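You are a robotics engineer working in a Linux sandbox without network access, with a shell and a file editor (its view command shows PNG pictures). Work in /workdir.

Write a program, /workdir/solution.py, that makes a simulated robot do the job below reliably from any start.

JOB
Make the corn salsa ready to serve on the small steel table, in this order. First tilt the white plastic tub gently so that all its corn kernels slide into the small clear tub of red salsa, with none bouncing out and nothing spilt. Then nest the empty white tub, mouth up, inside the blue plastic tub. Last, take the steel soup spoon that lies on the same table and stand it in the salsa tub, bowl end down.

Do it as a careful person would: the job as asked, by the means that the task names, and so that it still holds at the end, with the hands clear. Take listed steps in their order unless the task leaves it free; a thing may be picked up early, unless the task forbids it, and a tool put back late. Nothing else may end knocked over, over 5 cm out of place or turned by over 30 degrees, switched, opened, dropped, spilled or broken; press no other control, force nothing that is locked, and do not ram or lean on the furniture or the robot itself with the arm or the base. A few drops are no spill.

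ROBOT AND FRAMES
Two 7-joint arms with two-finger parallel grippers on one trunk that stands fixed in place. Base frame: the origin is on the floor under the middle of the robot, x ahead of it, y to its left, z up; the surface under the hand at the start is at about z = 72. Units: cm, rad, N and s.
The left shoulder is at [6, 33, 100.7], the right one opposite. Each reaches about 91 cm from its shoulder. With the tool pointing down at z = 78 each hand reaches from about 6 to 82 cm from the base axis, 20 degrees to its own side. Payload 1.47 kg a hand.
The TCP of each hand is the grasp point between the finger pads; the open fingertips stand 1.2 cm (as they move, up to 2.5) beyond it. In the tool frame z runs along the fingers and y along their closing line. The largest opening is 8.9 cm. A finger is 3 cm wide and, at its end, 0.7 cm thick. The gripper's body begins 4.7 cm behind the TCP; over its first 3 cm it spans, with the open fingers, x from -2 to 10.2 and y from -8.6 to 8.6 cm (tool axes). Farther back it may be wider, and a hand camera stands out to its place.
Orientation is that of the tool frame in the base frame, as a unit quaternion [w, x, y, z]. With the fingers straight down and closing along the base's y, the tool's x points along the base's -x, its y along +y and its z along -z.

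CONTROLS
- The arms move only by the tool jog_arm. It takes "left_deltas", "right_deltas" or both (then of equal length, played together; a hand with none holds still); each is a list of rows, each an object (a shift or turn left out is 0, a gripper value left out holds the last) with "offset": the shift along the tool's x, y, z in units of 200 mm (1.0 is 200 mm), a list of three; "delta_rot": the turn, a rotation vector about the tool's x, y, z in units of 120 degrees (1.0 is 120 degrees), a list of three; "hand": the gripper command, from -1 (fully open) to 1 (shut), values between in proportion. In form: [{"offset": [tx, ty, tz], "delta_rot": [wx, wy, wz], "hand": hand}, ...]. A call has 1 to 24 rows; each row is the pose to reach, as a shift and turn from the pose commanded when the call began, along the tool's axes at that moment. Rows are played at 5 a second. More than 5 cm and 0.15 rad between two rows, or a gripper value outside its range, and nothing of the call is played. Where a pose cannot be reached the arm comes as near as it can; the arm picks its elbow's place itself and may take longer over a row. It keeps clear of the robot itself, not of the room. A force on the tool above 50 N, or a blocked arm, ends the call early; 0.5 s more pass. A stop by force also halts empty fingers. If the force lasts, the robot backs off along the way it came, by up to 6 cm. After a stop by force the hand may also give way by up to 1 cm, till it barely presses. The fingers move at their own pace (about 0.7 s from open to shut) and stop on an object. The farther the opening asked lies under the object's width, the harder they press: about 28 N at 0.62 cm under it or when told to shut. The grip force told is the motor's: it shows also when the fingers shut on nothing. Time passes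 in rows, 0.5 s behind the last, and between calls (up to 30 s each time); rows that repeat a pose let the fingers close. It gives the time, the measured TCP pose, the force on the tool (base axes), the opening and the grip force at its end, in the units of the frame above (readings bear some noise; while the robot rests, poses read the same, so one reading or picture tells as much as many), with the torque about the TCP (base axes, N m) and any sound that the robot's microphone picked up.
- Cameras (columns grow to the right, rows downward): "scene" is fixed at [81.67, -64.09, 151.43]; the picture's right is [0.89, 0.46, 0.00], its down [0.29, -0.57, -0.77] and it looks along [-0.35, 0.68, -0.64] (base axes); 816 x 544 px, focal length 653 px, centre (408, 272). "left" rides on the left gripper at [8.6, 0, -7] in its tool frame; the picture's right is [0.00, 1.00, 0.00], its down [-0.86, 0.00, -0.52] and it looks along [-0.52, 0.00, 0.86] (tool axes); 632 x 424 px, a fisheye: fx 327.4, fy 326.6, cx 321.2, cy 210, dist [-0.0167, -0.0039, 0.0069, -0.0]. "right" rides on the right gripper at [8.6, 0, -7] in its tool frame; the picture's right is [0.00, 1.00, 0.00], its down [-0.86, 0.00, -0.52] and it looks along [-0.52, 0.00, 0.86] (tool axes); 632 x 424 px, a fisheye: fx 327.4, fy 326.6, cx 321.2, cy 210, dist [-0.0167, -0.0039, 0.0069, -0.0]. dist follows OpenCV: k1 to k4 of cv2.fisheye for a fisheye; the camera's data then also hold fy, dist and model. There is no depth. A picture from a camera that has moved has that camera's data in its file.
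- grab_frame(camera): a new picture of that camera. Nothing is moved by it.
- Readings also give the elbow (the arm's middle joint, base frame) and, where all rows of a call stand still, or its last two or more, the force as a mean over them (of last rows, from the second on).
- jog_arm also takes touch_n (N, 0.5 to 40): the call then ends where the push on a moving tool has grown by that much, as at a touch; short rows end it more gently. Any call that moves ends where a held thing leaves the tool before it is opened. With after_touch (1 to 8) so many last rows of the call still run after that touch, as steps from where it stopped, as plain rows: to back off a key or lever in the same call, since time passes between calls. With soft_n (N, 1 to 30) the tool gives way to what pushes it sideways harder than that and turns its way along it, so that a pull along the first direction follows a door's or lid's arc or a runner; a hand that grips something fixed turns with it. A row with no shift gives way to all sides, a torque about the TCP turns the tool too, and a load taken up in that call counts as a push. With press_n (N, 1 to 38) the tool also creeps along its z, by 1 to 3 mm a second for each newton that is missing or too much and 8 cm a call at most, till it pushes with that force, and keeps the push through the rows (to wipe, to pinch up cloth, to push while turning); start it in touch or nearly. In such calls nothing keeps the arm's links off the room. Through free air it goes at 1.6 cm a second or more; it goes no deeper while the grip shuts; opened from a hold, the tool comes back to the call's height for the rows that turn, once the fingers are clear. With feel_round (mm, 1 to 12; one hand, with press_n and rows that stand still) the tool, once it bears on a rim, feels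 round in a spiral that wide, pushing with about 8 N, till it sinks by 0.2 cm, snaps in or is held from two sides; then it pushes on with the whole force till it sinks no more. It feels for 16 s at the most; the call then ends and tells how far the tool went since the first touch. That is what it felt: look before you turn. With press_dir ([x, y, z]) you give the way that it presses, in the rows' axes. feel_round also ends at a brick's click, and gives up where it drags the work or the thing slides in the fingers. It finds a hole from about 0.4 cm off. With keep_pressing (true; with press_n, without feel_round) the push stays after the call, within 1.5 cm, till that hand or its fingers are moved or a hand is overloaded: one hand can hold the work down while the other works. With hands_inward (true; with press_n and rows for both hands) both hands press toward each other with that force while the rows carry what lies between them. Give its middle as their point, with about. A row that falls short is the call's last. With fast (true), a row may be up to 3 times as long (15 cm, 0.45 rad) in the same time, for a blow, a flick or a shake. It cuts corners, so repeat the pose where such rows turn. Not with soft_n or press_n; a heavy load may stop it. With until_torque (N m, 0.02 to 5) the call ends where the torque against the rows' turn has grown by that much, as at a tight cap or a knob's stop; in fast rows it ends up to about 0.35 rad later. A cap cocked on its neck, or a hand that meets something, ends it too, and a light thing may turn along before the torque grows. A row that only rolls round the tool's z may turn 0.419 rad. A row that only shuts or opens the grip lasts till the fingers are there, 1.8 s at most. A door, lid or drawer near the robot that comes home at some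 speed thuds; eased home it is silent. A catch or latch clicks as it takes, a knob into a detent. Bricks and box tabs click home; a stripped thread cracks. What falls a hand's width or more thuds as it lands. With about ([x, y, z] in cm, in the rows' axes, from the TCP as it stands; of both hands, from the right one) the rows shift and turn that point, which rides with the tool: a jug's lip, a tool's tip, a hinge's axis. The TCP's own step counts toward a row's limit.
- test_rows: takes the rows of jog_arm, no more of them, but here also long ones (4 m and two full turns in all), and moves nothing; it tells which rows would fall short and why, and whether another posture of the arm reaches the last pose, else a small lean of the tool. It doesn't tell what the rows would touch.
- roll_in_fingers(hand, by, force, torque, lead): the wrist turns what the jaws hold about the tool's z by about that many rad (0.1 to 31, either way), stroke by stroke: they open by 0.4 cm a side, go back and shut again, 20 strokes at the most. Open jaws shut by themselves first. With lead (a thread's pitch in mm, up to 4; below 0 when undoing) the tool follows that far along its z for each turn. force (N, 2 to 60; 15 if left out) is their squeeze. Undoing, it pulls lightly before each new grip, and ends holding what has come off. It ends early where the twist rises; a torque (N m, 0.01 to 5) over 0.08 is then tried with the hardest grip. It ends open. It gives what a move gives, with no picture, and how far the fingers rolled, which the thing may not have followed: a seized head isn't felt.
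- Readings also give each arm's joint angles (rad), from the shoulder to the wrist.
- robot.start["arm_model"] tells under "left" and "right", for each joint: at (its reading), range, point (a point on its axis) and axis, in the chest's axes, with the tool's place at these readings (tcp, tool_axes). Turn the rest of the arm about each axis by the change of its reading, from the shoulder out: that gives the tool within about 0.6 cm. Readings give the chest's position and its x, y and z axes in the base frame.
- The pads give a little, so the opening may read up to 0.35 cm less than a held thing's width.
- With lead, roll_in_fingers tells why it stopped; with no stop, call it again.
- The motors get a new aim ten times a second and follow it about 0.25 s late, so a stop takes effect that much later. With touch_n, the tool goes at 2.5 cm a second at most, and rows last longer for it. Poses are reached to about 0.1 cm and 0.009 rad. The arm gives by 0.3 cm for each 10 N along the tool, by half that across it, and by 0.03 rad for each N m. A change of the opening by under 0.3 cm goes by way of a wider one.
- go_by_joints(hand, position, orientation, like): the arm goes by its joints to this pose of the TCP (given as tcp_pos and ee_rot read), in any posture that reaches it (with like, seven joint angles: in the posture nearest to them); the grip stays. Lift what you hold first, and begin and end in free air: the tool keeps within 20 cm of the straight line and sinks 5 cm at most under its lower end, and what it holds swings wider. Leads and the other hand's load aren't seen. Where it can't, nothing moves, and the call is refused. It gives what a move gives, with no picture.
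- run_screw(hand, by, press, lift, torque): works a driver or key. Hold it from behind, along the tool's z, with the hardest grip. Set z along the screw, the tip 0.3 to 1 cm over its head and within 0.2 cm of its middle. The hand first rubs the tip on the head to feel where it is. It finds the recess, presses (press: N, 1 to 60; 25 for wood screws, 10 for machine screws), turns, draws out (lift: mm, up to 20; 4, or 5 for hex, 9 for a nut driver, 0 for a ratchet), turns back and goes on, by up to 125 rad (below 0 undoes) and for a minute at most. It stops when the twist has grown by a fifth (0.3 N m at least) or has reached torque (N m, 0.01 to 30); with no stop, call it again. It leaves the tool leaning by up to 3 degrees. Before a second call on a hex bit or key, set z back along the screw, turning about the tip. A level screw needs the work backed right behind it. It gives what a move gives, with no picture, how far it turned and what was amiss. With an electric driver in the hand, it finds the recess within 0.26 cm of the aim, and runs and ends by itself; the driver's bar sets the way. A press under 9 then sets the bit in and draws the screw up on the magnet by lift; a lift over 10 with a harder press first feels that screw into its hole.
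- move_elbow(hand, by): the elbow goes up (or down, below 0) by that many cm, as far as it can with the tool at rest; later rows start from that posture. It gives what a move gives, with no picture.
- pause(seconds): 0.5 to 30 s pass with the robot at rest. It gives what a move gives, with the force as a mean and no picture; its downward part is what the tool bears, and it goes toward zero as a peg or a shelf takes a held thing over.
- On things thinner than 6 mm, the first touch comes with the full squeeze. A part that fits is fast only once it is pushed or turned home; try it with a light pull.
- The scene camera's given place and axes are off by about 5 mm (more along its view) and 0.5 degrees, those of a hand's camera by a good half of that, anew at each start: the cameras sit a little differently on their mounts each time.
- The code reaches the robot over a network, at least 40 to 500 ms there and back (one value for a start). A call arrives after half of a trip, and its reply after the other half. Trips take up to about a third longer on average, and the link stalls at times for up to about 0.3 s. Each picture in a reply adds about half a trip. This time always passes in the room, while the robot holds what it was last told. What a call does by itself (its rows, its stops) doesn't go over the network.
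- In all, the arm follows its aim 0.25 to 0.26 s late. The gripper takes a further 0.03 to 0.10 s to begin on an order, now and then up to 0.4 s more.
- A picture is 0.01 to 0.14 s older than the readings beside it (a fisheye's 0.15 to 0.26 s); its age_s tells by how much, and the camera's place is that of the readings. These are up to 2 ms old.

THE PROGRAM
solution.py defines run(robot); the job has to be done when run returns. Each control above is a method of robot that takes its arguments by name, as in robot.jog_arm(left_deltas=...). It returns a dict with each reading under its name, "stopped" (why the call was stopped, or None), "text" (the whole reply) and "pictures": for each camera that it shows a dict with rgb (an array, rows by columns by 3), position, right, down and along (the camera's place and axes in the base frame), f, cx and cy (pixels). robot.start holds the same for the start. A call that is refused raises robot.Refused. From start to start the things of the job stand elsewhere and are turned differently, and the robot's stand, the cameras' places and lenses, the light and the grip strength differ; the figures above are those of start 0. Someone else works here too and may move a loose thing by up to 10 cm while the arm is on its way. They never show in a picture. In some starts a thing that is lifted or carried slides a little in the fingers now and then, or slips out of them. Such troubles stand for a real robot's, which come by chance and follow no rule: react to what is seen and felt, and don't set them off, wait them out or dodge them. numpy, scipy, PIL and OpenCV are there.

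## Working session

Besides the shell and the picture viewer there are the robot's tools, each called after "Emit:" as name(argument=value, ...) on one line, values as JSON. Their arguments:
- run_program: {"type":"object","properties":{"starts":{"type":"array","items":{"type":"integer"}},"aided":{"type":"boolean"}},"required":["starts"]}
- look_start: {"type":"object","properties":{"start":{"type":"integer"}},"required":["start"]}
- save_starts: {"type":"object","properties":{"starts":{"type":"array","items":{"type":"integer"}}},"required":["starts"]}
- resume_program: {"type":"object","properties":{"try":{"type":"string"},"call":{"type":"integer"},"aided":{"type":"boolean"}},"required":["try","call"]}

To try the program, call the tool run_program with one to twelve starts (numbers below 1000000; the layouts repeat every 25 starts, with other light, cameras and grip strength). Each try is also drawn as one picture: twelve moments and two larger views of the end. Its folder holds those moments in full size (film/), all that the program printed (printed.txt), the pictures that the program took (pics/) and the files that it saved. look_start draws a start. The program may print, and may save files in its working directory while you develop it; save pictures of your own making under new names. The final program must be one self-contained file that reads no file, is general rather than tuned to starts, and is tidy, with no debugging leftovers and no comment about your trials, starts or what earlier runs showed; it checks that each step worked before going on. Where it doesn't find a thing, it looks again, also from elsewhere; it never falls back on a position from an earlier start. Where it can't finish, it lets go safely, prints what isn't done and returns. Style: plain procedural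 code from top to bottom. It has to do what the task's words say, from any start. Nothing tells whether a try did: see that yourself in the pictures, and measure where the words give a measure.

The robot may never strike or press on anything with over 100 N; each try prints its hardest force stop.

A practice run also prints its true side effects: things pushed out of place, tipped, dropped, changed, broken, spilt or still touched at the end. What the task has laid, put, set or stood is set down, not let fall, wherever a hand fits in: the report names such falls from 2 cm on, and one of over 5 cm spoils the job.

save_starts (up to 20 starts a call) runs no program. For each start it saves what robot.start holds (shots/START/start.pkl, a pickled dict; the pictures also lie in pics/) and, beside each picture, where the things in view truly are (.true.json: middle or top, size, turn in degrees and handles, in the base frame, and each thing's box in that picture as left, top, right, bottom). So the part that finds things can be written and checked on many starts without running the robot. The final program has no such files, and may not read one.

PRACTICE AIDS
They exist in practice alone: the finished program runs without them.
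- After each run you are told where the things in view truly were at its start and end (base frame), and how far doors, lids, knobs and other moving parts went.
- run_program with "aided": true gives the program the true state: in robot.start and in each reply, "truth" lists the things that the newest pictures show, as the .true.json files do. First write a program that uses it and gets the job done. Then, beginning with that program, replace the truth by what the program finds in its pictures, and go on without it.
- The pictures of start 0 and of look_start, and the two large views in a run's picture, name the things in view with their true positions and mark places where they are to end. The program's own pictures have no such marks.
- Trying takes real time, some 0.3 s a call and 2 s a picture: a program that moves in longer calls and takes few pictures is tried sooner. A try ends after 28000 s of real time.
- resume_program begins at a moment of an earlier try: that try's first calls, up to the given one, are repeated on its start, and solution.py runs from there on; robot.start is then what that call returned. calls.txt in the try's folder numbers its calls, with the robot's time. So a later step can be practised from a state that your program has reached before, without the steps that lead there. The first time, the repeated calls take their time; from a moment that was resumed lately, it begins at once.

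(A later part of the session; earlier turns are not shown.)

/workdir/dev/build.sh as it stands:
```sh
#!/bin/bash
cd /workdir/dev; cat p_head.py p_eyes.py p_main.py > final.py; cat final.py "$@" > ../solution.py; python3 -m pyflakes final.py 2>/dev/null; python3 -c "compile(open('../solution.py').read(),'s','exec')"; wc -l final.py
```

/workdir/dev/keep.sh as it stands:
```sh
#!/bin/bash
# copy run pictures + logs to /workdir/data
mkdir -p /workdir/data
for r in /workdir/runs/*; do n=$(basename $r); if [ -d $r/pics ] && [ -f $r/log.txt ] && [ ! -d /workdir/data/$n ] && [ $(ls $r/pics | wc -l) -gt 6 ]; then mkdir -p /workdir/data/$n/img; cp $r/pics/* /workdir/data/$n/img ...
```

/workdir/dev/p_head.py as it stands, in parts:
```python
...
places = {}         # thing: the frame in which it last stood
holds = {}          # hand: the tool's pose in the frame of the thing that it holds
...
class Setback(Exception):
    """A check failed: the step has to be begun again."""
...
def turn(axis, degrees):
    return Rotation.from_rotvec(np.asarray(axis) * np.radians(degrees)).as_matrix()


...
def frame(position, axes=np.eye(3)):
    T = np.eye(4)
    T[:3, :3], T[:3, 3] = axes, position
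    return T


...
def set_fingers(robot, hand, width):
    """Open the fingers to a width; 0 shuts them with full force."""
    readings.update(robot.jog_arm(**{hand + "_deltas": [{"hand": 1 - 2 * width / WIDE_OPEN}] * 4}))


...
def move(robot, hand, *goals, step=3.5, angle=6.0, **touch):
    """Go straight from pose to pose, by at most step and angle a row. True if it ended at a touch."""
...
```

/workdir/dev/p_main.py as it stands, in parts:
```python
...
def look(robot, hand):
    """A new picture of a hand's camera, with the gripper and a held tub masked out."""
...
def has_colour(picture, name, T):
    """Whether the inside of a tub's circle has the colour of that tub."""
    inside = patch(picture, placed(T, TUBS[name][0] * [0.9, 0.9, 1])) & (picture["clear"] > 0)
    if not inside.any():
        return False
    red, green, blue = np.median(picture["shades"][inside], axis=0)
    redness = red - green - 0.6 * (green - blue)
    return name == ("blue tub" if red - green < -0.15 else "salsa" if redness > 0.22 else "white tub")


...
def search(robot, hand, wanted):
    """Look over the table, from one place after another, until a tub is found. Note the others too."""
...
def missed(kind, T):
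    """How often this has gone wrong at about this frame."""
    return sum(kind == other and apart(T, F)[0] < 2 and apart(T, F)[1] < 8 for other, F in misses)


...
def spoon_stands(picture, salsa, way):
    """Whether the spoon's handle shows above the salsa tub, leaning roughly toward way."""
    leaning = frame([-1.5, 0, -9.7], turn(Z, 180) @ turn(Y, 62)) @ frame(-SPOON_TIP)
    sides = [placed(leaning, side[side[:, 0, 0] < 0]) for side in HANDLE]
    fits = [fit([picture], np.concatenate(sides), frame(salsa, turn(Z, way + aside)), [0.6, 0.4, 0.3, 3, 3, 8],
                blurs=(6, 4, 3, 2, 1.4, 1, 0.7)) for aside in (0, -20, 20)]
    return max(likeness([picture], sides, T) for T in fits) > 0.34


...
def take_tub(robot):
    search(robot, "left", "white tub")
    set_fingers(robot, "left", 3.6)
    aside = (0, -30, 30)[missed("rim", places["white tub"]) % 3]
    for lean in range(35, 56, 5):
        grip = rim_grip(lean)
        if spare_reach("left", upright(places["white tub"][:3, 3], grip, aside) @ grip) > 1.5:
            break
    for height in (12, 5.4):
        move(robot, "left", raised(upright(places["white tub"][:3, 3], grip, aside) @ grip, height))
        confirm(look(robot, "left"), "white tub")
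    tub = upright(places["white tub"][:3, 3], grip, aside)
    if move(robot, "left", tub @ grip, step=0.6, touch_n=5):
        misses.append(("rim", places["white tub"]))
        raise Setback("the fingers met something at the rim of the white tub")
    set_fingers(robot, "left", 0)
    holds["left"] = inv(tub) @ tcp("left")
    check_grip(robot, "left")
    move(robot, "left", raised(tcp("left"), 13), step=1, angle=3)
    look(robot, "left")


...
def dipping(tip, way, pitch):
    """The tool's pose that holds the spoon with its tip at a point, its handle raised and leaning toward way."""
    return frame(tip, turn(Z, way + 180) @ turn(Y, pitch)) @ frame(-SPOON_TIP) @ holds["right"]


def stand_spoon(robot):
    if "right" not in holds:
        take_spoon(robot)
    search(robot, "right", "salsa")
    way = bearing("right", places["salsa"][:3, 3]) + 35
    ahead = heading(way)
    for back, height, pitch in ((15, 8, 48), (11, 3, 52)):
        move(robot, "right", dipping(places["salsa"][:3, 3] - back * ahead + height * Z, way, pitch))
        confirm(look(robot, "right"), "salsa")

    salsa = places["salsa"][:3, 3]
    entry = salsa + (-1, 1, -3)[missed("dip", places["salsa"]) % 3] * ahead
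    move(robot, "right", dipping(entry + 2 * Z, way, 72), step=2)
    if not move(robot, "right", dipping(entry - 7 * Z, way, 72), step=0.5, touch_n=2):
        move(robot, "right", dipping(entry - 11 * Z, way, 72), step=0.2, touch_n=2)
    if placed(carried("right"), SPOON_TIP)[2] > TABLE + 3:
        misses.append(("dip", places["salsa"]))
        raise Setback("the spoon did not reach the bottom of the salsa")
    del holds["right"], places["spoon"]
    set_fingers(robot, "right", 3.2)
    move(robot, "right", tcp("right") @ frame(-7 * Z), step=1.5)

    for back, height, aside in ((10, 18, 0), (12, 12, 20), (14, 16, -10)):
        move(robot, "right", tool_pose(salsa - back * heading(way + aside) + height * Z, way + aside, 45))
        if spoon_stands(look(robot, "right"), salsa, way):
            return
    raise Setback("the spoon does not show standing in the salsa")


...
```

View /tmp/a.png

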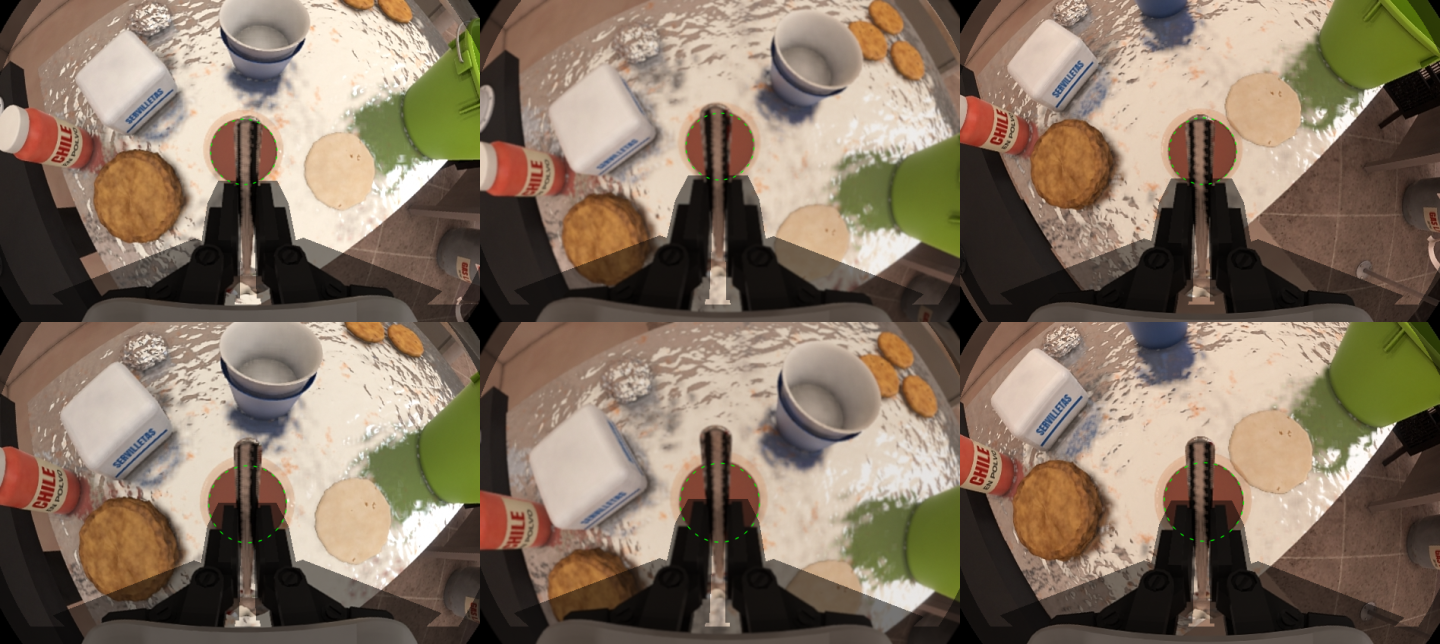

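```bash
cd /workdir/dev; python3 - <<'E'
s=open('p_main.py').read()
def rep(a,b):
    global s
    assert s.count(a)==1,a
    s=s.replace(a,b)
rep('''    red, green, blue = np.median(picture["shades"][inside], axis=0)
    redness = red - green - 0.6 * (green - blue)
    return name == ("blue tub" if red - green < -0.15 else "salsa" if redness > 0.22 else "white tub")
''','''    red, green, blue = cv2.GaussianBlur(picture["shades"], (0, 0), 1.5)[inside].T
    blueness, redness = np.median(green - red), np.percentile(red - green - 0.6 * (green - blue), 70)
    return name == ("blue tub" if blueness > 0.15 else "salsa" if redness > 0.23 else "white tub")
''')
rep('''    search(robot, "left", "white tub")
    set_fingers(robot, "left", 3.6)
''','''    set_fingers(robot, "left", 3.6)
    search(robot, "left", "white tub")
''')
rep('''    entry = salsa + (-1, 1, -3)[missed("dip", places["salsa"]) % 3] * ahead
    move(robot, "right", dipping(entry + 2 * Z, way, 72), step=2)
    if not move(robot, "right", dipping(entry - 7 * Z, way, 72), step=0.5, touch_n=2):
        move(robot, "right", dipping(entry - 11 * Z, way, 72), step=0.2, touch_n=2)
''','''    entry = salsa + (-0.2, -2.2, 1.8)[missed("dip", places["salsa"]) % 3] * ahead
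    move(robot, "right", dipping(entry + 2 * Z, way, 76), step=2)
    if not move(robot, "right", dipping(entry - 7 * Z, way, 76), step=0.5, touch_n=2):
        move(robot, "right", dipping(entry - 11 * Z, way, 76), step=0.2, touch_n=2)
''')
rep('''    del holds["right"], places["spoon"]
''','''    if not has_colour(look(robot, "right"), "salsa", places["salsa"]):
        raise Setback("the salsa does not show round the spoon")
    del holds["right"], places["spoon"]
''')
rep('''frame([-1.5, 0, -9.7], turn(Z, 180) @ turn(Y, 62))''','''frame([-1.0, 0, -9.7], turn(Z, 180) @ turn(Y, 64))''')
open('p_main.py','w').write(s)
E
cat > t_spoon.py <<'E'

# ======== spoon only, with forced grips
FORCE={'n':0}
def pour_corn(robot):
    set_fingers(robot,'left',3.6); search(robot,'left','salsa')
def nest_tub(robot): pass
E
./build.sh p_log.py
```

```text
781 final.py
```

Emit:
run_program(starts=[83,84,85,86,87,88,89], aided=true)

```text
start 83: the program ran to its end; ended at 219 s after 94 calls; force stops 0; side effects: none; picture: runs/020_start83/film.png
truly, at the start (base frame, cm): plastic tub middle [80.8, 24.3, 76.5], turned -98.0 degrees; salsa tub middle [53.1, -15.2, 77.1], turned 91.0 degrees; plastic tub middle [74.2, 4.6, 76.5], turned -47.0 degrees; soup spoon middle [46.7, -25.1, 72.9], turned -4.0 degrees; tostada middle [34.4, -7.1, 76.5], turned 30.0 degrees; tostada middle [34.8, -7.1, 75.8], turned -20.0 degrees; tostada middle [34.3, -6.6, 75.1], turned -70.0 degrees; sealed chilli powder jar middle [26.0, 8.0, 81.5], turned 90.0 degrees; tostada middle [34.8, -7.0, 74.4], turned -120.0 degrees
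truly, at the end (base frame, cm): plastic tub middle [73.8, 4.7, 79.5], turned -111.0 degrees; salsa tub middle [53.1, -15.2, 77.1], turned 91.0 degrees; plastic tub middle [73.8, 4.7, 76.5], turned -41.0 degrees; soup spoon middle [55.2, -12.3, 80.5], turned -126.0 degrees; foil ball middle [51.0, 24.9, 74.3], turned 120.0 degrees; tostada middle [34.4, -7.1, 76.5], turned 30.0 degrees; tostada middle [34.8, -7.1, 75.8], turned -20.0 degrees; tostada middle [34.3, -6.6, 75.1], turned -70.0 degrees; tostada middle [34.8, -7.0, 74.4], turned -120.0 degrees; tostada middle [34.2, -7.1, 73.7], turned -170.0 degrees; tortilla middle [66.3, -20.7, 72.2]; tostada middle [34.9, -6.8, 73.0], turned 140.0 degrees; tostada middle [34.1, -6.9, 72.3], turned 90.0 degrees; sealed napkin pack middle [42.0, 10.5, 77.0], turned 102.0 degrees; sealed chilli powder jar middle [26.0, 8.0, 81.5], turned 90.0 degrees
truly, parts that move: bucket handle turns from 93 (shut) to -93 (open) degrees: 93 at the start, 93 to 93 on the way, 93 at the end
The corn is in the salsa, the white tub is in the blue one, and the spoon stands in the salsa.

start 84: the program ran to its end; ended at 199 s after 90 calls; force stops 0; side effects: none; picture: runs/020_start84/film.png
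truly, at the start (base frame, cm): plastic tub middle [85.1, 21.1, 76.5], turned 76.0 degrees; salsa tub middle [55.4, -12.7, 77.1], turned -164.0 degrees; plastic tub middle [73.6, -3.4, 76.5], turned -12.0 degrees; soup spoon middle [48.3, -28.6, 72.9], turned -179.0 degrees; sealed chilli powder jar middle [26.0, 3.0, 81.5], turned 90.0 degrees; sealed napkin pack middle [42.0, 5.5, 77.0], turned 102.0 degrees; tostada middle [34.5, -12.1, 76.5], turned 30.0 degrees; tostada middle [34.8, -12.0, 75.8], turned -20.0 degrees; tostada middle [34.3, -11.6, 75.1], turned -70.0 degrees; foil ball middle [51.0, 20.0, 74.3], turned 120.0 degrees; tostada middle [34.8, -12.0, 74.4], turned -120.0 degrees; tostada middle [34.2, -12.1, 73.7], turned -170.0 degrees; tostada middle [34.9, -11.8, 73.0], turned 140.0 degrees; tostada middle [34.1, -11.9, 72.3], turned 90.0 degrees
truly, at the end (base frame, cm): plastic tub middle [73.5, -3.4, 79.6], turned 56.0 degrees; salsa tub middle [55.4, -12.7, 77.1], turned -164.0 degrees; plastic tub middle [73.6, -3.4, 76.5], turned -12.0 degrees; soup spoon middle [57.9, -10.2, 80.4], turned -134.0 degrees; tostada middle [34.5, -12.1, 76.5], turned 30.0 degrees; tostada middle [34.8, -12.0, 75.8], turned -20.0 degrees; tostada middle [34.3, -11.6, 75.1], turned -70.0 degrees; tostada middle [34.8, -12.0, 74.4], turned -120.0 degrees; tostada middle [34.2, -12.1, 73.7], turned -170.0 degrees; tostada middle [34.9, -11.8, 73.0], turned 140.0 degrees; tortilla middle [66.3, -25.7, 72.2]; foil ball middle [51.0, 20.0, 74.3], turned 120.0 degrees; tostada middle [34.1, -11.9, 72.3], turned 90.0 degrees; sealed napkin pack middle [42.0, 5.5, 77.0], turned 102.0 degrees; sealed chilli powder jar middle [26.0, 3.0, 81.5], turned 90.0 degrees
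truly, parts that move: bucket handle turns from 93 (shut) to -93 (open) degrees: 93 at the start, 93 to 93 on the way, 93 at the end
The corn is in the salsa, the white tub is in the blue one, and the spoon stands in the salsa.

start 85: the program ran to its end; ended at 253 s after 120 calls; force stops 0; side effects: none; picture: runs/020_start85/film.png
truly, at the start (base frame, cm): plastic tub middle [76.2, 25.1, 76.5], turned -12.0 degrees; salsa tub middle [53.8, -14.8, 77.1], turned 179.0 degrees; plastic tub middle [70.4, -0.5, 76.5], turned -49.0 degrees; soup spoon middle [39.8, -30.7, 72.9], turned -19.0 degrees; tostada middle [34.5, -12.1, 76.5], turned 30.0 degrees; tostada middle [34.8, -12.0, 75.8], turned -20.0 degrees; sealed chilli powder jar middle [26.0, 3.0, 81.5], turned 90.0 degrees; tostada middle [34.3, -11.6, 75.1], turned -70.0 degrees; tostada middle [34.8, -12.0, 74.4], turned -120.0 degrees; tostada middle [34.2, -12.1, 73.7], turned -170.0 degrees; tostada middle [34.9, -11.8, 73.0], turned 140.0 degrees; tostada middle [34.1, -11.9, 72.3], turned 90.0 degrees; sealed napkin pack middle [42.0, 5.5, 77.0], turned 102.0 degrees
truly, at the end (base frame, cm): plastic tub middle [70.1, -0.7, 79.6], turned -42.0 degrees; salsa tub middle [53.8, -14.8, 77.1], turned 179.0 degrees; plastic tub middle [70.0, -0.8, 76.5], turned -44.0 degrees; soup spoon middle [55.8, -12.1, 80.2], turned -125.0 degrees; tostada middle [34.5, -12.1, 76.5], turned 30.0 degrees; tostada middle [34.8, -12.0, 75.8], turned -20.0 degrees; tostada middle [34.3, -11.6, 75.1], turned -70.0 degrees; tostada middle [34.8, -12.0, 74.4], turned -120.0 degrees; tostada middle [34.2, -12.1, 73.7], turned -170.0 degrees; tostada middle [34.9, -11.8, 73.0],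 turned 140.0 degrees; foil ball middle [51.0, 20.0, 74.3], turned 120.0 degrees; tortilla middle [66.3, -25.7, 72.2]; tostada middle [34.1, -11.9, 72.3], turned 90.0 degrees; sealed napkin pack middle [42.0, 5.5, 77.0], turned 102.0 degrees; sealed chilli powder jar middle [26.0, 3.0, 81.5], turned 90.0 degrees
truly, parts that move: bucket handle turns from 93 (shut) to -93 (open) degrees: 93 at the start, 93 to 93 on the way, 93 at the end
stand_spoon: the spoon is not in the fingers
The corn is in the salsa, the white tub is in the blue one, and the spoon stands in the salsa.

start 86: the program ran to its end; ended at 278 s after 116 calls; force stops 0; side effects: none; picture: runs/020_start86/film.png
truly, at the start (base frame, cm): plastic tub middle [80.9, 26.7, 76.5], turned -44.0 degrees; salsa tub middle [52.5, -6.6, 77.1], turned 90.0 degrees; plastic tub middle [70.7, 3.0, 76.5], turned 156.0 degrees; soup spoon middle [38.9, -28.0, 72.9], turned -19.0 degrees; tostada middle [34.4, -7.1, 76.5], turned 30.0 degrees; tostada middle [34.8, -7.0, 75.8], turned -20.0 degrees; tostada middle [34.3, -6.6, 75.1], turned -70.0 degrees; tostada middle [34.8, -7.0, 74.4], turned -120.0 degrees; tostada middle [34.2, -7.1, 73.7], turned -170.0 degrees; tostada middle [34.9, -6.8, 73.0], turned 140.0 degrees; sealed chilli powder jar middle [26.0, 8.0, 81.5], turned 90.0 degrees; tostada middle [34.1, -6.9, 72.3], turned 90.0 degrees; sealed napkin pack middle [42.0, 10.5, 77.0], turned 102.0 degrees
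truly, at the end (base frame, cm): plastic tub middle [69.9, 3.1, 79.6], turned -61.0 degrees; salsa tub middle [52.5, -6.6, 77.1], turned 90.0 degrees; plastic tub middle [69.9, 3.1, 76.5], turned 163.0 degrees; soup spoon middle [53.9, -3.4, 80.4], turned -112.0 degrees; tostada middle [34.4, -7.1, 76.5], turned 30.0 degrees; tostada middle [34.8, -7.0, 75.8], turned -20.0 degrees; tostada middle [34.3, -6.6, 75.1], turned -70.0 degrees; tostada middle [34.8, -7.0, 74.4], turned -120.0 degrees; tostada middle [34.2, -7.1, 73.7], turned -170.0 degrees; foil ball middle [51.0, 25.0, 74.3], turned 120.0 degrees; tostada middle [34.9, -6.8, 73.0], turned 140.0 degrees; tostada middle [34.1, -6.9, 72.3], turned 90.0 degrees; tortilla middle [66.3, -20.7, 72.2]; sealed napkin pack middle [42.0, 10.5, 77.0], turned 102.0 degrees; sealed chilli powder jar middle [26.0, 8.0, 81.5], turned 90.0 degrees
truly, parts that move: bucket handle turns from 93 (shut) to -93 (open) degrees: 93 at the start, 93 to 93 on the way, 93 at the end
stand_spoon: the spoon is not where it was seen
The corn is in the salsa, the white tub is in the blue one, and the spoon stands in the salsa.

start 87: the program ran to its end; ended at 231 s after 108 calls; force stops 0; side effects: none; picture: runs/020_start87/film.png
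truly, at the start (base frame, cm): plastic tub middle [72.4, 33.0, 76.5], turned 19.0 degrees; salsa tub middle [52.5, -8.5, 77.1], turned -81.0 degrees; plastic tub middle [70.9, 8.4, 76.5], turned -174.0 degrees; soup spoon middle [46.5, -25.7, 72.9], turned 169.0 degrees; sealed chilli powder jar middle [26.0, 13.0, 81.5], turned 90.0 degrees; sealed napkin pack middle [42.0, 15.5, 77.0], turned 102.0 degrees; foil ball middle [51.0, 29.9, 74.3], turned 120.0 degrees; tostada middle [34.4, -2.1, 76.5], turned 30.0 degrees; tostada middle [34.8, -2.1, 75.8], turned -20.0 degrees; tostada middle [34.3, -1.6, 75.1], turned -70.0 degrees
truly, at the end (base frame, cm): plastic tub middle [70.6, 8.3, 79.6], turned -2.0 degrees; salsa tub middle [52.5, -8.5, 77.1], turned -81.0 degrees; plastic tub middle [70.6, 8.3, 76.5], turned -174.0 degrees; soup spoon middle [53.8, -5.3, 80.3], turned -117.0 degrees; foil ball middle [51.0, 29.9, 74.3], turned 120.0 degrees; tostada middle [34.4, -2.1, 76.5], turned 30.0 degrees; tostada middle [34.8, -2.1, 75.8], turned -20.0 degrees; tostada middle [34.3, -1.6, 75.1], turned -70.0 degrees; tostada middle [34.8, -2.0, 74.4], turned -120.0 degrees; tostada middle [34.2, -2.1, 73.7], turned -170.0 degrees; tortilla middle [66.3, -15.7, 72.2]; tostada middle [34.9, -1.8, 73.0], turned 140.0 degrees; sealed napkin pack middle [42.0, 15.5, 77.0], turned 102.0 degrees; tostada middle [34.1, -1.9, 72.3], turned 90.0 degrees; sealed chilli powder jar middle [26.0, 13.0, 81.5], turned 90.0 degrees
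truly, parts that move: bucket handle turns from 93 (shut) to -93 (open) degrees: 93 at the start, 93 to 93 on the way, 93 at the end
stand_spoon: the spoon is not where it was seen
The corn is in the salsa, the white tub is in the blue one, and the spoon stands in the salsa.

start 88: the program ran to its end; ended at 206 s after 73 calls; force stops 0; side effects: none; picture: runs/020_start88/film.png
truly, at the start (base frame, cm): plastic tub middle [77.0, 24.7, 76.5], turned 95.0 degrees; salsa tub middle [67.5, -12.9, 77.1], turned -179.0 degrees; plastic tub middle [74.5, 3.1, 76.5], turned 170.0 degrees; soup spoon middle [37.9, -32.5, 72.9], turned 162.0 degrees; sealed chilli powder jar middle [31.0, 3.0, 81.5], turned 90.0 degrees; tostada middle [39.5, -12.1, 76.5], turned 30.0 degrees
truly, at the end (base frame, cm): plastic tub middle [77.0, 24.8, 76.5], turned 62.0 degrees; salsa tub middle [67.5, -12.9, 77.1], turned -179.0 degrees; plastic tub middle [74.5, 3.1, 76.5], turned 170.0 degrees; soup spoon middle [37.9, -32.5, 72.9], turned 162.0 degrees; foil ball middle [56.0, 20.0, 74.3], turned 120.0 degrees; sealed napkin pack middle [47.0, 5.5, 77.0], turned 102.0 degrees; gordita middle [100.9, 5.0, 72.7], turned 170.0 degrees
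truly, parts that move: bucket handle turns from 93 (shut) to -93 (open) degrees: 93 at the start, 93 to 93 on the way, 93 at the end
pour_corn: the left hand fell short
pour_corn: the left hand fell short
pour_corn: the left hand fell short
pour_corn: the left hand fell short
pour_corn: the left hand fell short
pour_corn: the left hand fell short
pour_corn: the left hand fell short
pour_corn: the left hand fell short
Not done: pouring the corn into the salsa, nesting the white tub in the blue one, taking the left hand away, standing the spoon in the salsa.

start 89: the program ran to its end; ended at 201 s after 90 calls; force stops 0; side effects: none; picture: runs/020_start89/film.png
truly, at the start (base frame, cm): plastic tub middle [76.9, 22.5, 76.5], turned 94.0 degrees; salsa tub middle [53.2, -4.8, 77.1], turned 85.0 degrees; plastic tub middle [71.6, 1.9, 76.5], turned -100.0 degrees; soup spoon middle [34.0, -26.7, 72.9], turned 179.0 degrees; sealed chilli powder jar middle [26.0, 8.0, 81.5], turned 90.0 degrees; tostada middle [34.4, -7.1, 76.5], turned 30.0 degrees; tostada middle [34.8, -7.1, 75.8], turned -20.0 degrees; sealed napkin pack middle [42.0, 10.5, 77.0], turned 102.0 degrees; tostada middle [34.3, -6.6, 75.1], turned -70.0 degrees; tostada middle [34.8, -7.0, 74.4], turned -120.0 degrees; tostada middle [34.2, -7.1, 73.7], turned -170.0 degrees; tostada middle [34.9, -6.8, 73.0], turned 140.0 degrees; tostada middle [34.1, -6.9, 72.3], turned 90.0 degrees
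truly, at the end (base frame, cm): plastic tub middle [71.5, 1.9, 79.5], turned 79.0 degrees; salsa tub middle [53.2, -4.8, 77.1], turned 85.0 degrees; plastic tub middle [71.5, 1.8, 76.5], turned -100.0 degrees; soup spoon middle [54.7, -1.6, 80.3], turned -114.0 degrees; tostada middle [34.4, -7.1, 76.5], turned 30.0 degrees; tostada middle [34.8, -7.1, 75.8], turned -20.0 degrees; tostada middle [34.3, -6.6, 75.1], turned -70.0 degrees; tostada middle [34.8, -7.0, 74.4], turned -120.0 degrees; foil ball middle [51.0, 24.9, 74.3], turned 120.0 degrees; tostada middle [34.2, -7.1, 73.7], turned -170.0 degrees; tostada middle [34.9, -6.8, 73.0], turned 140.0 degrees; tortilla middle [66.3, -20.7, 72.2]; sealed napkin pack middle [42.0, 10.5, 77.0], turned 102.0 degrees; sealed chilli powder jar middle [26.0, 8.0, 81.5], turned 90.0 degrees
truly, parts that move: bucket handle turns from 93 (shut) to -93 (open) degrees: 93 at the start, 93 to 93 on the way, 93 at the end
The corn is in the salsa, the white tub is in the blue one, and the spoon stands in the salsa.
```

```bash
cd /workdir; dev/keep.sh; python3 dev/digest.py runs/020_* | grep -v "fell short"; grep -v "^PIC" runs/020_start88/log.txt | sed -n 18,50p | cut -c1-200; echo; grep -v "^PIC" data/016_start38/log.txt | sed -n 12,26p | cut -c1-160
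```

```text
020_start83 | white q0.48 e0.5 | blue q0.73 e0.1 | salsa q0.50 e0.4 | hold q0.32 lean 35..34 e0.2 | corn FF | nested 0.32 [-0.33  0.25  3.01] | spoon S0.51/0.16 0.47 0.48 0.42 up0.66 | tilt 64
020_start84 | white q0.45 e0.4 | blue q0.81 e0.2 | salsa q0.50 e0.4 | hold q0.33 lean 36..35 e0.2 | corn FF | nested 0.31 [0.3  0.14 2.95] | spoon S0.39/0.13 0.37 0.44 0.38 up0.57 | tilt 64
020_start85 | white q0.57 e0.7 | blue q0.78 e0.2 | salsa q0.47 e0.6 | hold q0.36 lean 34..27 e0.3 | corn FF | nested 0.3 [-0.14 -0.03  3.04] | spoon S0.36/0.12 0.45 0.42 0.38 S0.35/0.12 0.46 0.46 0.36 up0.50 | tilt 61
     79 jog right 175.2 [36.25, -29.39, 81.13] w 0.0 q [0.3, 0.1, -0.0, 2.4, 3.0, -0.5, 0.7] elb [13, -31, 129] F [-0.1, -0.2, 0.5] take_spoon<stand_spoon stopped in row 8 (right hand): the held thing left the tool; the commanded pose 
    > stand_spoon: the spoon is not in the fingers
020_start86 | white q0.53 e0.5 | blue q0.75 e0.2 | salsa q0.49 e0.8 | hold q0.37 lean 35..35 e0.4 | corn FF | nested 0.31 [-0.62  0.09  3.06] | spoon S0.35/0.14 0.48 0.46 0.00 S0.35/0.14 0.34 0.37 0.36 up0.63 | tilt 64
     REFUSED go_by_joints it found no way there; nothing moved
    > stand_spoon: the spoon is not where it was seen
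020_start87 | white q0.51 e0.5 | blue q0.78 e0.1 | salsa q0.46 e0.4 | hold q0.34 lean 35..34 e0.2 | corn FF | nested 0.31 [-0.28 -0.14  3.14] | spoon S0.33/0.12 0.29 0.35 0.11 S0.28/0.10 0.33 0.28 0.27 up0.53 | tilt 64
    > stand_spoon: the spoon is not where it was seen
020_start88 | white q0.57 e0.6 | blue q0.80 e0.3 | salsa q0.47 e0.5 | hold q0.32 lean 35..14 e0.4 | corn F | spoon | tilt 0
    > Not done: pouring the corn into the salsa, nesting the white tub in the blue one, taking the left hand away, standing the spoon in the salsa.
020_start89 | white q0.47 e0.2 | blue q0.79 e0.1 | salsa q0.50 e0.8 | hold q0.36 lean 34..33 e0.2 | corn FF | nested 0.33 [-0.05  0.32  3.07] | spoon S0.28/0.20 0.33 0.42 0.31 up0.65 | tilt 63
  match salsa q 0.61 ([67.79, -12.55, 82.35], [0.29, 0.35])
17 jog left 39.2 [73.5, 20.65, 91.9] w 3.57 q [0.1, 0.5, 0.1, 1.8, 0.4, 0.3, -1.0] elb [24, 31, 125] F [0.7, 0.1, 0.7] take_tub<pour_corn 
  match white tub q 0.58 ([77.13, 24.71, 81.13], [0.13, 0.01])
19 jog left 41.5 [73.5, 20.42, 85.42] w 3.57 q [0.0, 0.6, 0.2, 1.8, 0.5, 0.1, -1.0] elb [27, 32, 122] F [0.1, 0.8, 0.0] take_tub<pour_corn 
  match white tub q 0.60 ([77.09, 24.69, 81.07], [0.09, -0.01])
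21 jog left 45.2 [72.84, 20.05, 79.75] w 3.57 q [-0.0, 0.7, 0.3, 1.9, 0.5, 0.0, -1.1] elb [29, 33, 120] F [-0.1, 0.3, 0.0] take_tub<pour_corn 
22 jog left 47.3 [72.82, 20.1, 79.83] w 0.99 q [-0.0, 0.7, 0.3, 1.9, 0.5, -0.0, -1.1] elb [29, 32, 120] F [-0.2, 0.6, 1.8] take_tub<pour_corn 
23 jog left 51.2 [72.97, 20.27, 92.66] w 0.96 q [0.0, 0.4, 0.2, 1.8, 0.4, 0.3, -0.9] elb [23, 31, 125] F [0.0, -0.2, 0.3] take_tub<pour_corn 
  hold q 0.41 lean 34.6 roll -10.9 [-0.26 -5.98 -1.13] err [0.14, 0.06] tilt 1
25 jog left 56.4 [74.17, -7.46, 93.07] w 0.92 q [0.4, 0.8, 0.1, 1.2, 0.2, 0.5, -0.8] elb [28, 22, 117] F [-0.6, 0.7, -1.0] pour_corn 
  hold q 0.39 lean 33.2 roll -10.9 [-0.34 -6.04 -1.18] err [0.19, -0.08] tilt 1
  match salsa q 0.73 ([67.83, -13.02, 82.31], [0.33, -0.12])
27 jog left 62.7 [65.77, -23.3, 97.16] w 0.92 q [0.8, 1.1, -0.2, 0.5, 0.3, 1.0, 0.7] elb [27, 14, 109] F [1.1, -0.3, -0.7] pour_corn 
28 jog left 68.0 [73.91, -7.78, 92.71] w 0.92 q [0.4, 0.8, 0.2, 1.2, 0.1, 0.6, -0.7] elb [29, 23, 116] F [0.1, 0.1, -1.4] pour_corn 
  hold q 0.39 lean 32.8 roll -9.5 [-0.32 -6.09 -0.91] err [0.34, -0.0] tilt 1
  match salsa q 0.71 ([67.81, -13.02, 82.35], [0.31, -0.12])
30 jog left 74.4 [65.66, -23.57, 97.58] w 0.92 q [0.7, 1.2, -0.1, 0.4, 0.2, 1.0, 0.8] elb [27, 13, 108] F [0.7, -0.4, -0.2] pour_corn 
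31 jog left 79.9 [73.99, -7.72, 92.9] w 0.92 q [0.3, 0.9, 0.3, 1.1, -0.0, 0.6, -0.7] elb [30, 24, 116] F [1.6, 0.3, -1.1] pour_corn 
  hold q 0.39 lean 32.9 roll -9.5 [-0.37 -6.08 -0.83] err [0.39, -0.05] tilt 0
  match salsa q 0.72 ([67.8, -13.01, 82.28], [0.3, -0.11])
33 jog left 86.4 [65.56, -23.55, 97.6] w 0.92 q [0.7, 1.2, 0.0, 0.4, 0.1, 1.1, 0.8] elb [27, 13, 107] F [-0.3, -1.0, -0.3] pour_corn 
34 jog left 91.8 [74.0, -8.02, 93.17] w 0.92 q [0.3, 0.9, 0.4, 1.1, -0.1, 0.6, -0.6] elb [30, 24, 116] F [0.3, -0.2, 0.0] pour_corn 
  hold q 0.39 lean 32.9 roll -9.9 [-0.31 -6.08 -0.98] err [0.37, -0.05] tilt 1
  match salsa q 0.72 ([67.82, -13.0, 82.31], [0.32, -0.1])
36 jog left 98.2 [65.4, -23.8, 97.41] w 0.9 q [0.7, 1.2, 0.1, 0.4, 0.0, 1.0, 0.8] elb [28, 13, 108] F [-0.4, -0.2, -1.6] pour_corn 
37 jog left 102.2 [67.14, -20.76, 96.19] w 0.9 q [0.4, 0.9, 0.4, 1.0, 0.4, 0.6, 0.6] elb [30, 21, 114] F [0.6, 0.5, -1.4] tilt_tub<pour_corn 
  hold q 0.32 lean 30.3 roll -9.9 [-0.26 -6.04 -1.05] err [0.04, 0.01] tilt 65
  match salsa q 0.47 ([67.55, -12.8, 81.98], [0.05, 0.1])
39 jog left 109.0 [67.77, -19.08, 95.37] w 0.84 q [0.2, 1.0, 0.6, 1.1, 0.5, 0.6, 0.4] elb [31, 23, 113] F [0.1, 0.2, -0.9] tilt_tub<pour_corn 
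40 jog left 110.5 [67.9, -19.1, 95.41] w 0.84 q [0.2, 1.0, 0.6, 1.1, 0.5, 0.6, 0.4] elb [32, 24, 113] F [0.3, -0.6, -0.9] tilt_tub<pour_corn 
  hold q 0.34 lean 27.3 roll -10.9 [-0.25 -6.01 -1.39] err [0.09, 0.07] tilt 76
  match salsa q 0.48 ([67.59, -12.74, 81.93], [0.09, 0.16])
42 jog left 117.4 [68.47, -17.37, 95.14] w 0.84 q [0.1, 1.1, 0.7, 1.0, 0.6, 0.7, 0.3] elb [33, 26, 111] F [-0.1, -0.5, -1.1] tilt_tub<pour_corn 

17 jog left 32.6 [72.82, 20.43, 80.0] w 3.63 q [0.2, 0.7, 0.0, 1.8, 1.1, 0.2, -1.6] elb [28, 28, 120] F [1.0, -1.0, -0.8] 
19 jog left 34.5 [72.86, 20.41, 80.05] w 0.99 q [0.2, 0.7, 0.0, 1.8, 1.1, 0.2, -1.6] elb [28, 28, 120] F [1.3, -0.2, 2.1] 
21 jog left 38.2 [72.79, 20.66, 93.01] w 0.97 q [0.4, 0.4, -0.3, 1.8, 0.8, 0.4, -1.2] elb [23, 28, 125] F [0.4, -0.5, -0.9] 
23 jog left 42.5 [73.79, -7.68, 92.99] w 0.97 q [0.6, 0.8, -0.2, 1.2, 0.6, 0.6, -1.0] elb [27, 19, 117] F [0.4, -0.2, -0.9] 
side 25
25 jog left 48.0 [64.93, -24.44, 97.59] w 0.97 q [0.9, 1.1, -0.4, 0.5, 0.6, 1.0, 0.7] elb [26, 13, 109] F [-0.5, 0.7, -1.5] 
26 jog left 51.6 [66.59, -20.52, 96.04] w 0.97 q [0.7, 0.9, -0.2, 1.0, 1.0, 0.8, 0.3] elb [26, 16, 115] F [-0.3, -0.1, -0.8] 
28 jog left 56.7 [67.3, -18.8, 95.33] w 0.97 q [0.6, 0.9, -0.1, 1.1, 1.2, 0.8, 0.1] elb [27, 18, 115] F [-0.2, 0.0, -0.6] 
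30 jog left 61.8 [68.11, -16.89, 95.13] w 0.97 q [0.5, 0.9, 0.0, 1.1, 1.3, 0.9, 0.0] elb [29, 21, 115] F [0.0, 0.1, -1.0] 
32 jog left 66.9 [69.15, -15.05, 95.19] w 0.97 q [0.4, 0.9, 0.1, 1.1, 1.5, 1.0, -0.1] elb [30, 23, 114] F [0.9, 0.0, -0.8] 
34 jog left 72.0 [69.89, -13.13, 95.04] w 0.97 q [0.3, 1.0, 0.2, 1.1, 1.6, 1.1, -0.1] elb [32, 24, 113] F [0.2, -0.2, -0.2] 
36 jog left 77.1 [70.86, -11.45, 94.29] w 0.97 q [0.2, 1.1, 0.2, 1.1, 1.6, 1.2, -0.1] elb [33, 26, 110] F [0.0, 0.2, -0.4] 
38 jog left 82.2 [71.57, -9.59, 93.51] w 0.97 q [0.2, 1.2, 0.3, 1.0, 1.7, 1.3, -0.1] elb [35, 27, 108] F [-0.5, -1.0, 0.2] 
41 jog left 87.8 [64.75, -24.19, 97.68] w 0.97 q [0.9, 1.1, -0.5, 0.6, 0.6, 1.0, 0.7] elb [26, 13, 109] F [-0.3, -1.3, -0.6] 
42 jog left 92.6 [75.01, 11.31, 92.86] w 0.97 q [0.5, 0.6, -0.2, 1.6, 0.7, 0.5, -1.1] elb [25, 25, 122] F [0.1, 0.9, 0.1] 
```

```bash
cd /workdir; grep -v "^PIC" runs/020_start88/log.txt | sed -n 51,120p | grep -v "match salsa" | cut -c1-150; cat dev/reach.py
```

```text
43 jog left 118.6 [68.48, -17.39, 95.16] w 0.84 q [0.1, 1.1, 0.7, 1.0, 0.6, 0.7, 0.3] elb [33, 26, 111] F [0.2, -0.3, -0.9] tilt_tub<pour_corn 
  hold q 0.34 lean 27.8 roll -11.3 [-0.25 -6.02 -1.49] err [0.1, 0.07] tilt 86
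45 jog left 125.1 [69.34, -15.64, 95.31] w 0.84 q [0.0, 1.2, 0.8, 1.0, 0.7, 0.8, 0.2] elb [34, 28, 109] F [-0.4, -0.3, -0.6] tilt_tub<pour_corn 
  hold q 0.37 lean 27.8 roll -11.6 [-0.27 -5.99 -1.56] err [0.15, 0.08] tilt 96
47 jog left 131.5 [70.04, -13.66, 95.24] w 0.84 q [-0.0, 1.3, 0.9, 1.0, 0.8, 0.8, 0.1] elb [35, 30, 107] F [-1.2, -0.9, -0.8] tilt_tub<pour_corn 
  hold q 0.46 lean 28.0 roll -10.5 [-0.26 -6.14 -1.35] err [0.01, -0.02] tilt 105
49 jog left 138.4 [70.93, -11.52, 94.78] w 0.79 q [-0.1, 1.4, 1.0, 1.0, 0.9, 0.9, 0.0] elb [36, 31, 104] F [0.0, -0.6, 0.1] tilt_tub<pour_corn 
  hold q 0.47 lean 24.7 roll -9.9 [-0.27 -6.16 -1.32] err [-0.01, -0.1] tilt 114
51 jog left 145.4 [71.61, -9.95, 93.95] w 0.79 q [-0.0, 1.5, 1.0, 0.8, 0.9, 1.1, 0.0] elb [36, 30, 99] F [0.1, 0.0, 0.1] tilt_tub<pour_corn 
52 jog left 147.0 [71.82, -9.74, 94.1] w 0.79 q [-0.0, 1.6, 1.1, 0.7, 0.9, 1.2, 0.0] elb [35, 29, 98] F [1.1, 0.0, -0.8] tilt_tub<pour_corn 
  hold q 0.49 lean 24.8 roll -9.5 [-0.3  -6.17 -1.27] err [-0.02, -0.23] tilt 126
  corn False
54 jog left 153.8 [67.83, -18.85, 95.4] w 0.78 q [0.2, 1.1, 0.6, 0.9, 0.5, 0.8, 0.4] elb [32, 23, 111] F [0.0, 0.4, 0.2] tilt_tub<pour_corn 
55 jog left 157.2 [66.14, -22.82, 96.24] w 0.71 q [0.6, 1.2, 0.3, 0.4, 0.2, 1.1, 0.7] elb [30, 16, 106] F [-0.7, -0.5, -0.6] tilt_tub<pour_corn 
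56 jog left 159.3 [67.31, -19.61, 95.54] w 0.71 q [0.5, 1.2, 0.5, 0.5, 0.0, 1.1, 0.5] elb [31, 17, 108] F [0.1, 1.3, 0.4] pour_corn 
57 jog left 164.8 [73.45, -6.97, 92.74] w 0.71 q [0.3, 0.9, 0.5, 1.0, -0.2, 0.9, -0.7] elb [31, 24, 114] F [0.4, 0.1, -0.4] pour_corn 
  hold q 0.40 lean 14.7 roll -10.1 [-0.34 -6.02 -1.38] err [0.22, -0.24] tilt 10
59 jog left 168.9 [71.53, -13.12, 94.35] w 0.71 q [0.5, 1.2, 0.3, 0.4, -0.2, 1.2, -0.2] elb [31, 18, 106] F [0.1, 0.1, -0.2] pour_corn 
60 jog left 172.8 [73.53, -5.55, 92.27] w 0.71 q [0.3, 1.0, 0.4, 0.9, -0.2, 1.0, -0.9] elb [31, 23, 113] F [0.0, 0.1, 0.5] pour_corn 
  hold q 0.42 lean 14.3 roll -9.8 [-0.33 -5.92 -1.44] err [0.04, -0.27] tilt 4
62 jog left 176.2 [72.26, -9.67, 93.2] w 0.71 q [0.5, 1.2, 0.3, 0.5, -0.1, 1.2, -0.6] elb [31, 19, 108] F [0.3, 0.9, -0.6] pour_corn 
63 jog left 177.8 [72.27, -9.65, 94.0] w 0.71 q [0.5, 1.2, 0.3, 0.4, -0.1, 1.2, -0.6] elb [31, 18, 107] F [-0.1, -0.9, -0.5] back_off 
64 jog left 180.4 [73.79, -5.55, 92.2] w 0.71 q [0.4, 1.0, 0.3, 0.8, -0.1, 1.0, -1.0] elb [31, 22, 113] F [0.3, -0.3, -0.2] pour_corn 
  hold q 0.40 lean 14.6 roll -10.0 [-0.35 -5.89 -1.48] err [0.06, -0.32] tilt 4
66 jog left 183.5 [72.86, -8.59, 92.96] w 0.71 q [0.5, 1.2, 0.2, 0.4, -0.1, 1.2, -0.7] elb [32, 19, 107] F [0.3, 1.4, -1.0] pour_corn 
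67 jog left 185.1 [72.76, -8.55, 93.96] w 0.71 q [0.5, 1.2, 0.2, 0.4, -0.1, 1.2, -0.7] elb [32, 18, 107] F [-0.4, -0.6, -0.3] back_off 
68 jog left 186.7 [72.71, -8.56, 94.01] w 0.71 q [0.5, 1.1, 0.2, 0.5, -0.1, 1.2, -0.7] elb [31, 19, 108] F [-0.8, 0.4, -1.2] back_off<put_back 
69 jog left 191.2 [71.67, 22.24, 93.59] w 0.71 q [0.0, 0.5, 0.1, 1.6, 0.1, 0.8, -1.0] elb [24, 32, 124] F [-0.1, -0.2, 0.8] put_back 
70 jog left 196.8 [71.73, 22.47, 84.0] w 0.66 q [0.0, 0.6, 0.1, 1.7, 0.1, 0.6, -1.1] elb [27, 32, 122] F [0.9, 1.3, -0.3] put_back 
71 jog left 200.3 [71.62, 22.34, 79.84] w 0.66 q [0.0, 0.7, 0.1, 1.7, 0.1, 0.5, -1.1] elb [29, 32, 120] F [-0.4, 1.6, -0.7] put_back stopped in row 13
72 jog left 202.4 [71.62, 22.32, 79.85] w 2.89 q [0.0, 0.7, 0.1, 1.7, 0.1, 0.5, -1.1] elb [29, 32, 120] F [0.5, -0.3, 0.1] back_off<put_back 
73 jog left 205.7 [71.67, 22.24, 94.11] w 2.89 q [0.0, 0.5, 0.1, 1.6, 0.1, 0.8, -1.0] elb [24, 32, 124] F [-0.3, 0.2, -0.6] back_off<put_back 
cpu 10.646505677
from base import *
SH=np.array([6,33,100.7])
def margin(T,sh=SH):
    v=sh-(T[:3,3]-24.7*T[:3,2]); h=v@T[:3,2]; rho=np.sqrt(v@v-h*h); return 64.87-np.hypot(rho-7.6,h)
def Hof(a): return frame([-.4,-6.4,0],rot(X,9.5)@rot(Y,-a)@np.diag([1.,-1,-1]))
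def pour(S,daz,lam,th,H,e=1.6):
    d=rot(Z,daz)@X; Rt=rot(np.cross(Z,d),th); lip=Rt@(6.5*d); foot=Rt@(5*d-9*Z)
    p=S-e*d; p[2]=S[2]+.7+max(0,lip[2]-foot[2]); return frame(p-lip,Rt@rot(Z,daz-lam))@H
if __name__=='__main__':
  for a in (20,30,40,50):
    H=Hof(a); print('a',a)
    for P,z in [((91.4,24.2),81),((91.4,24.2),92),((95,30),81),((81.2,5.7),93),((84,-4),93),((84,-4),83)]:
        f=np.degrees(np.arctan2(P[1]-33,P[0]-6))
        m=[(margin(frame([*P,z],rot(Z,f+g))@H),g) for g in range(-90,30,5)]; print('  ',P,z,np.round(max(m),1),end='')
    print()
    for S in [(52.5,-6.6),(52.9,-23.1),(67.5,-12.9),(72,-20)]:
        S=np.array([*S,82.2]); f=np.degrees(np.arctan2(S[1]-33,S[0]-6)); print('   S',S[:2],round(f))
        for lam in (60,75,90,105):
            out=[]
            for dd in (75,90,105,120,135):
                Ts=[pour(S,f+dd,lam,t,H) for t in (0,30,50,70,90,115)]; ms=[margin(T) for T in Ts]
                out.append('%d: %5.1f/%5.1f'%(dd,ms[0],min(ms[2:])))
            print('      lam',lam,' '.join(out),'wrist z',(Ts[-1][:3,3]-24.7*Ts[-1][:3,2])[2].round())
```

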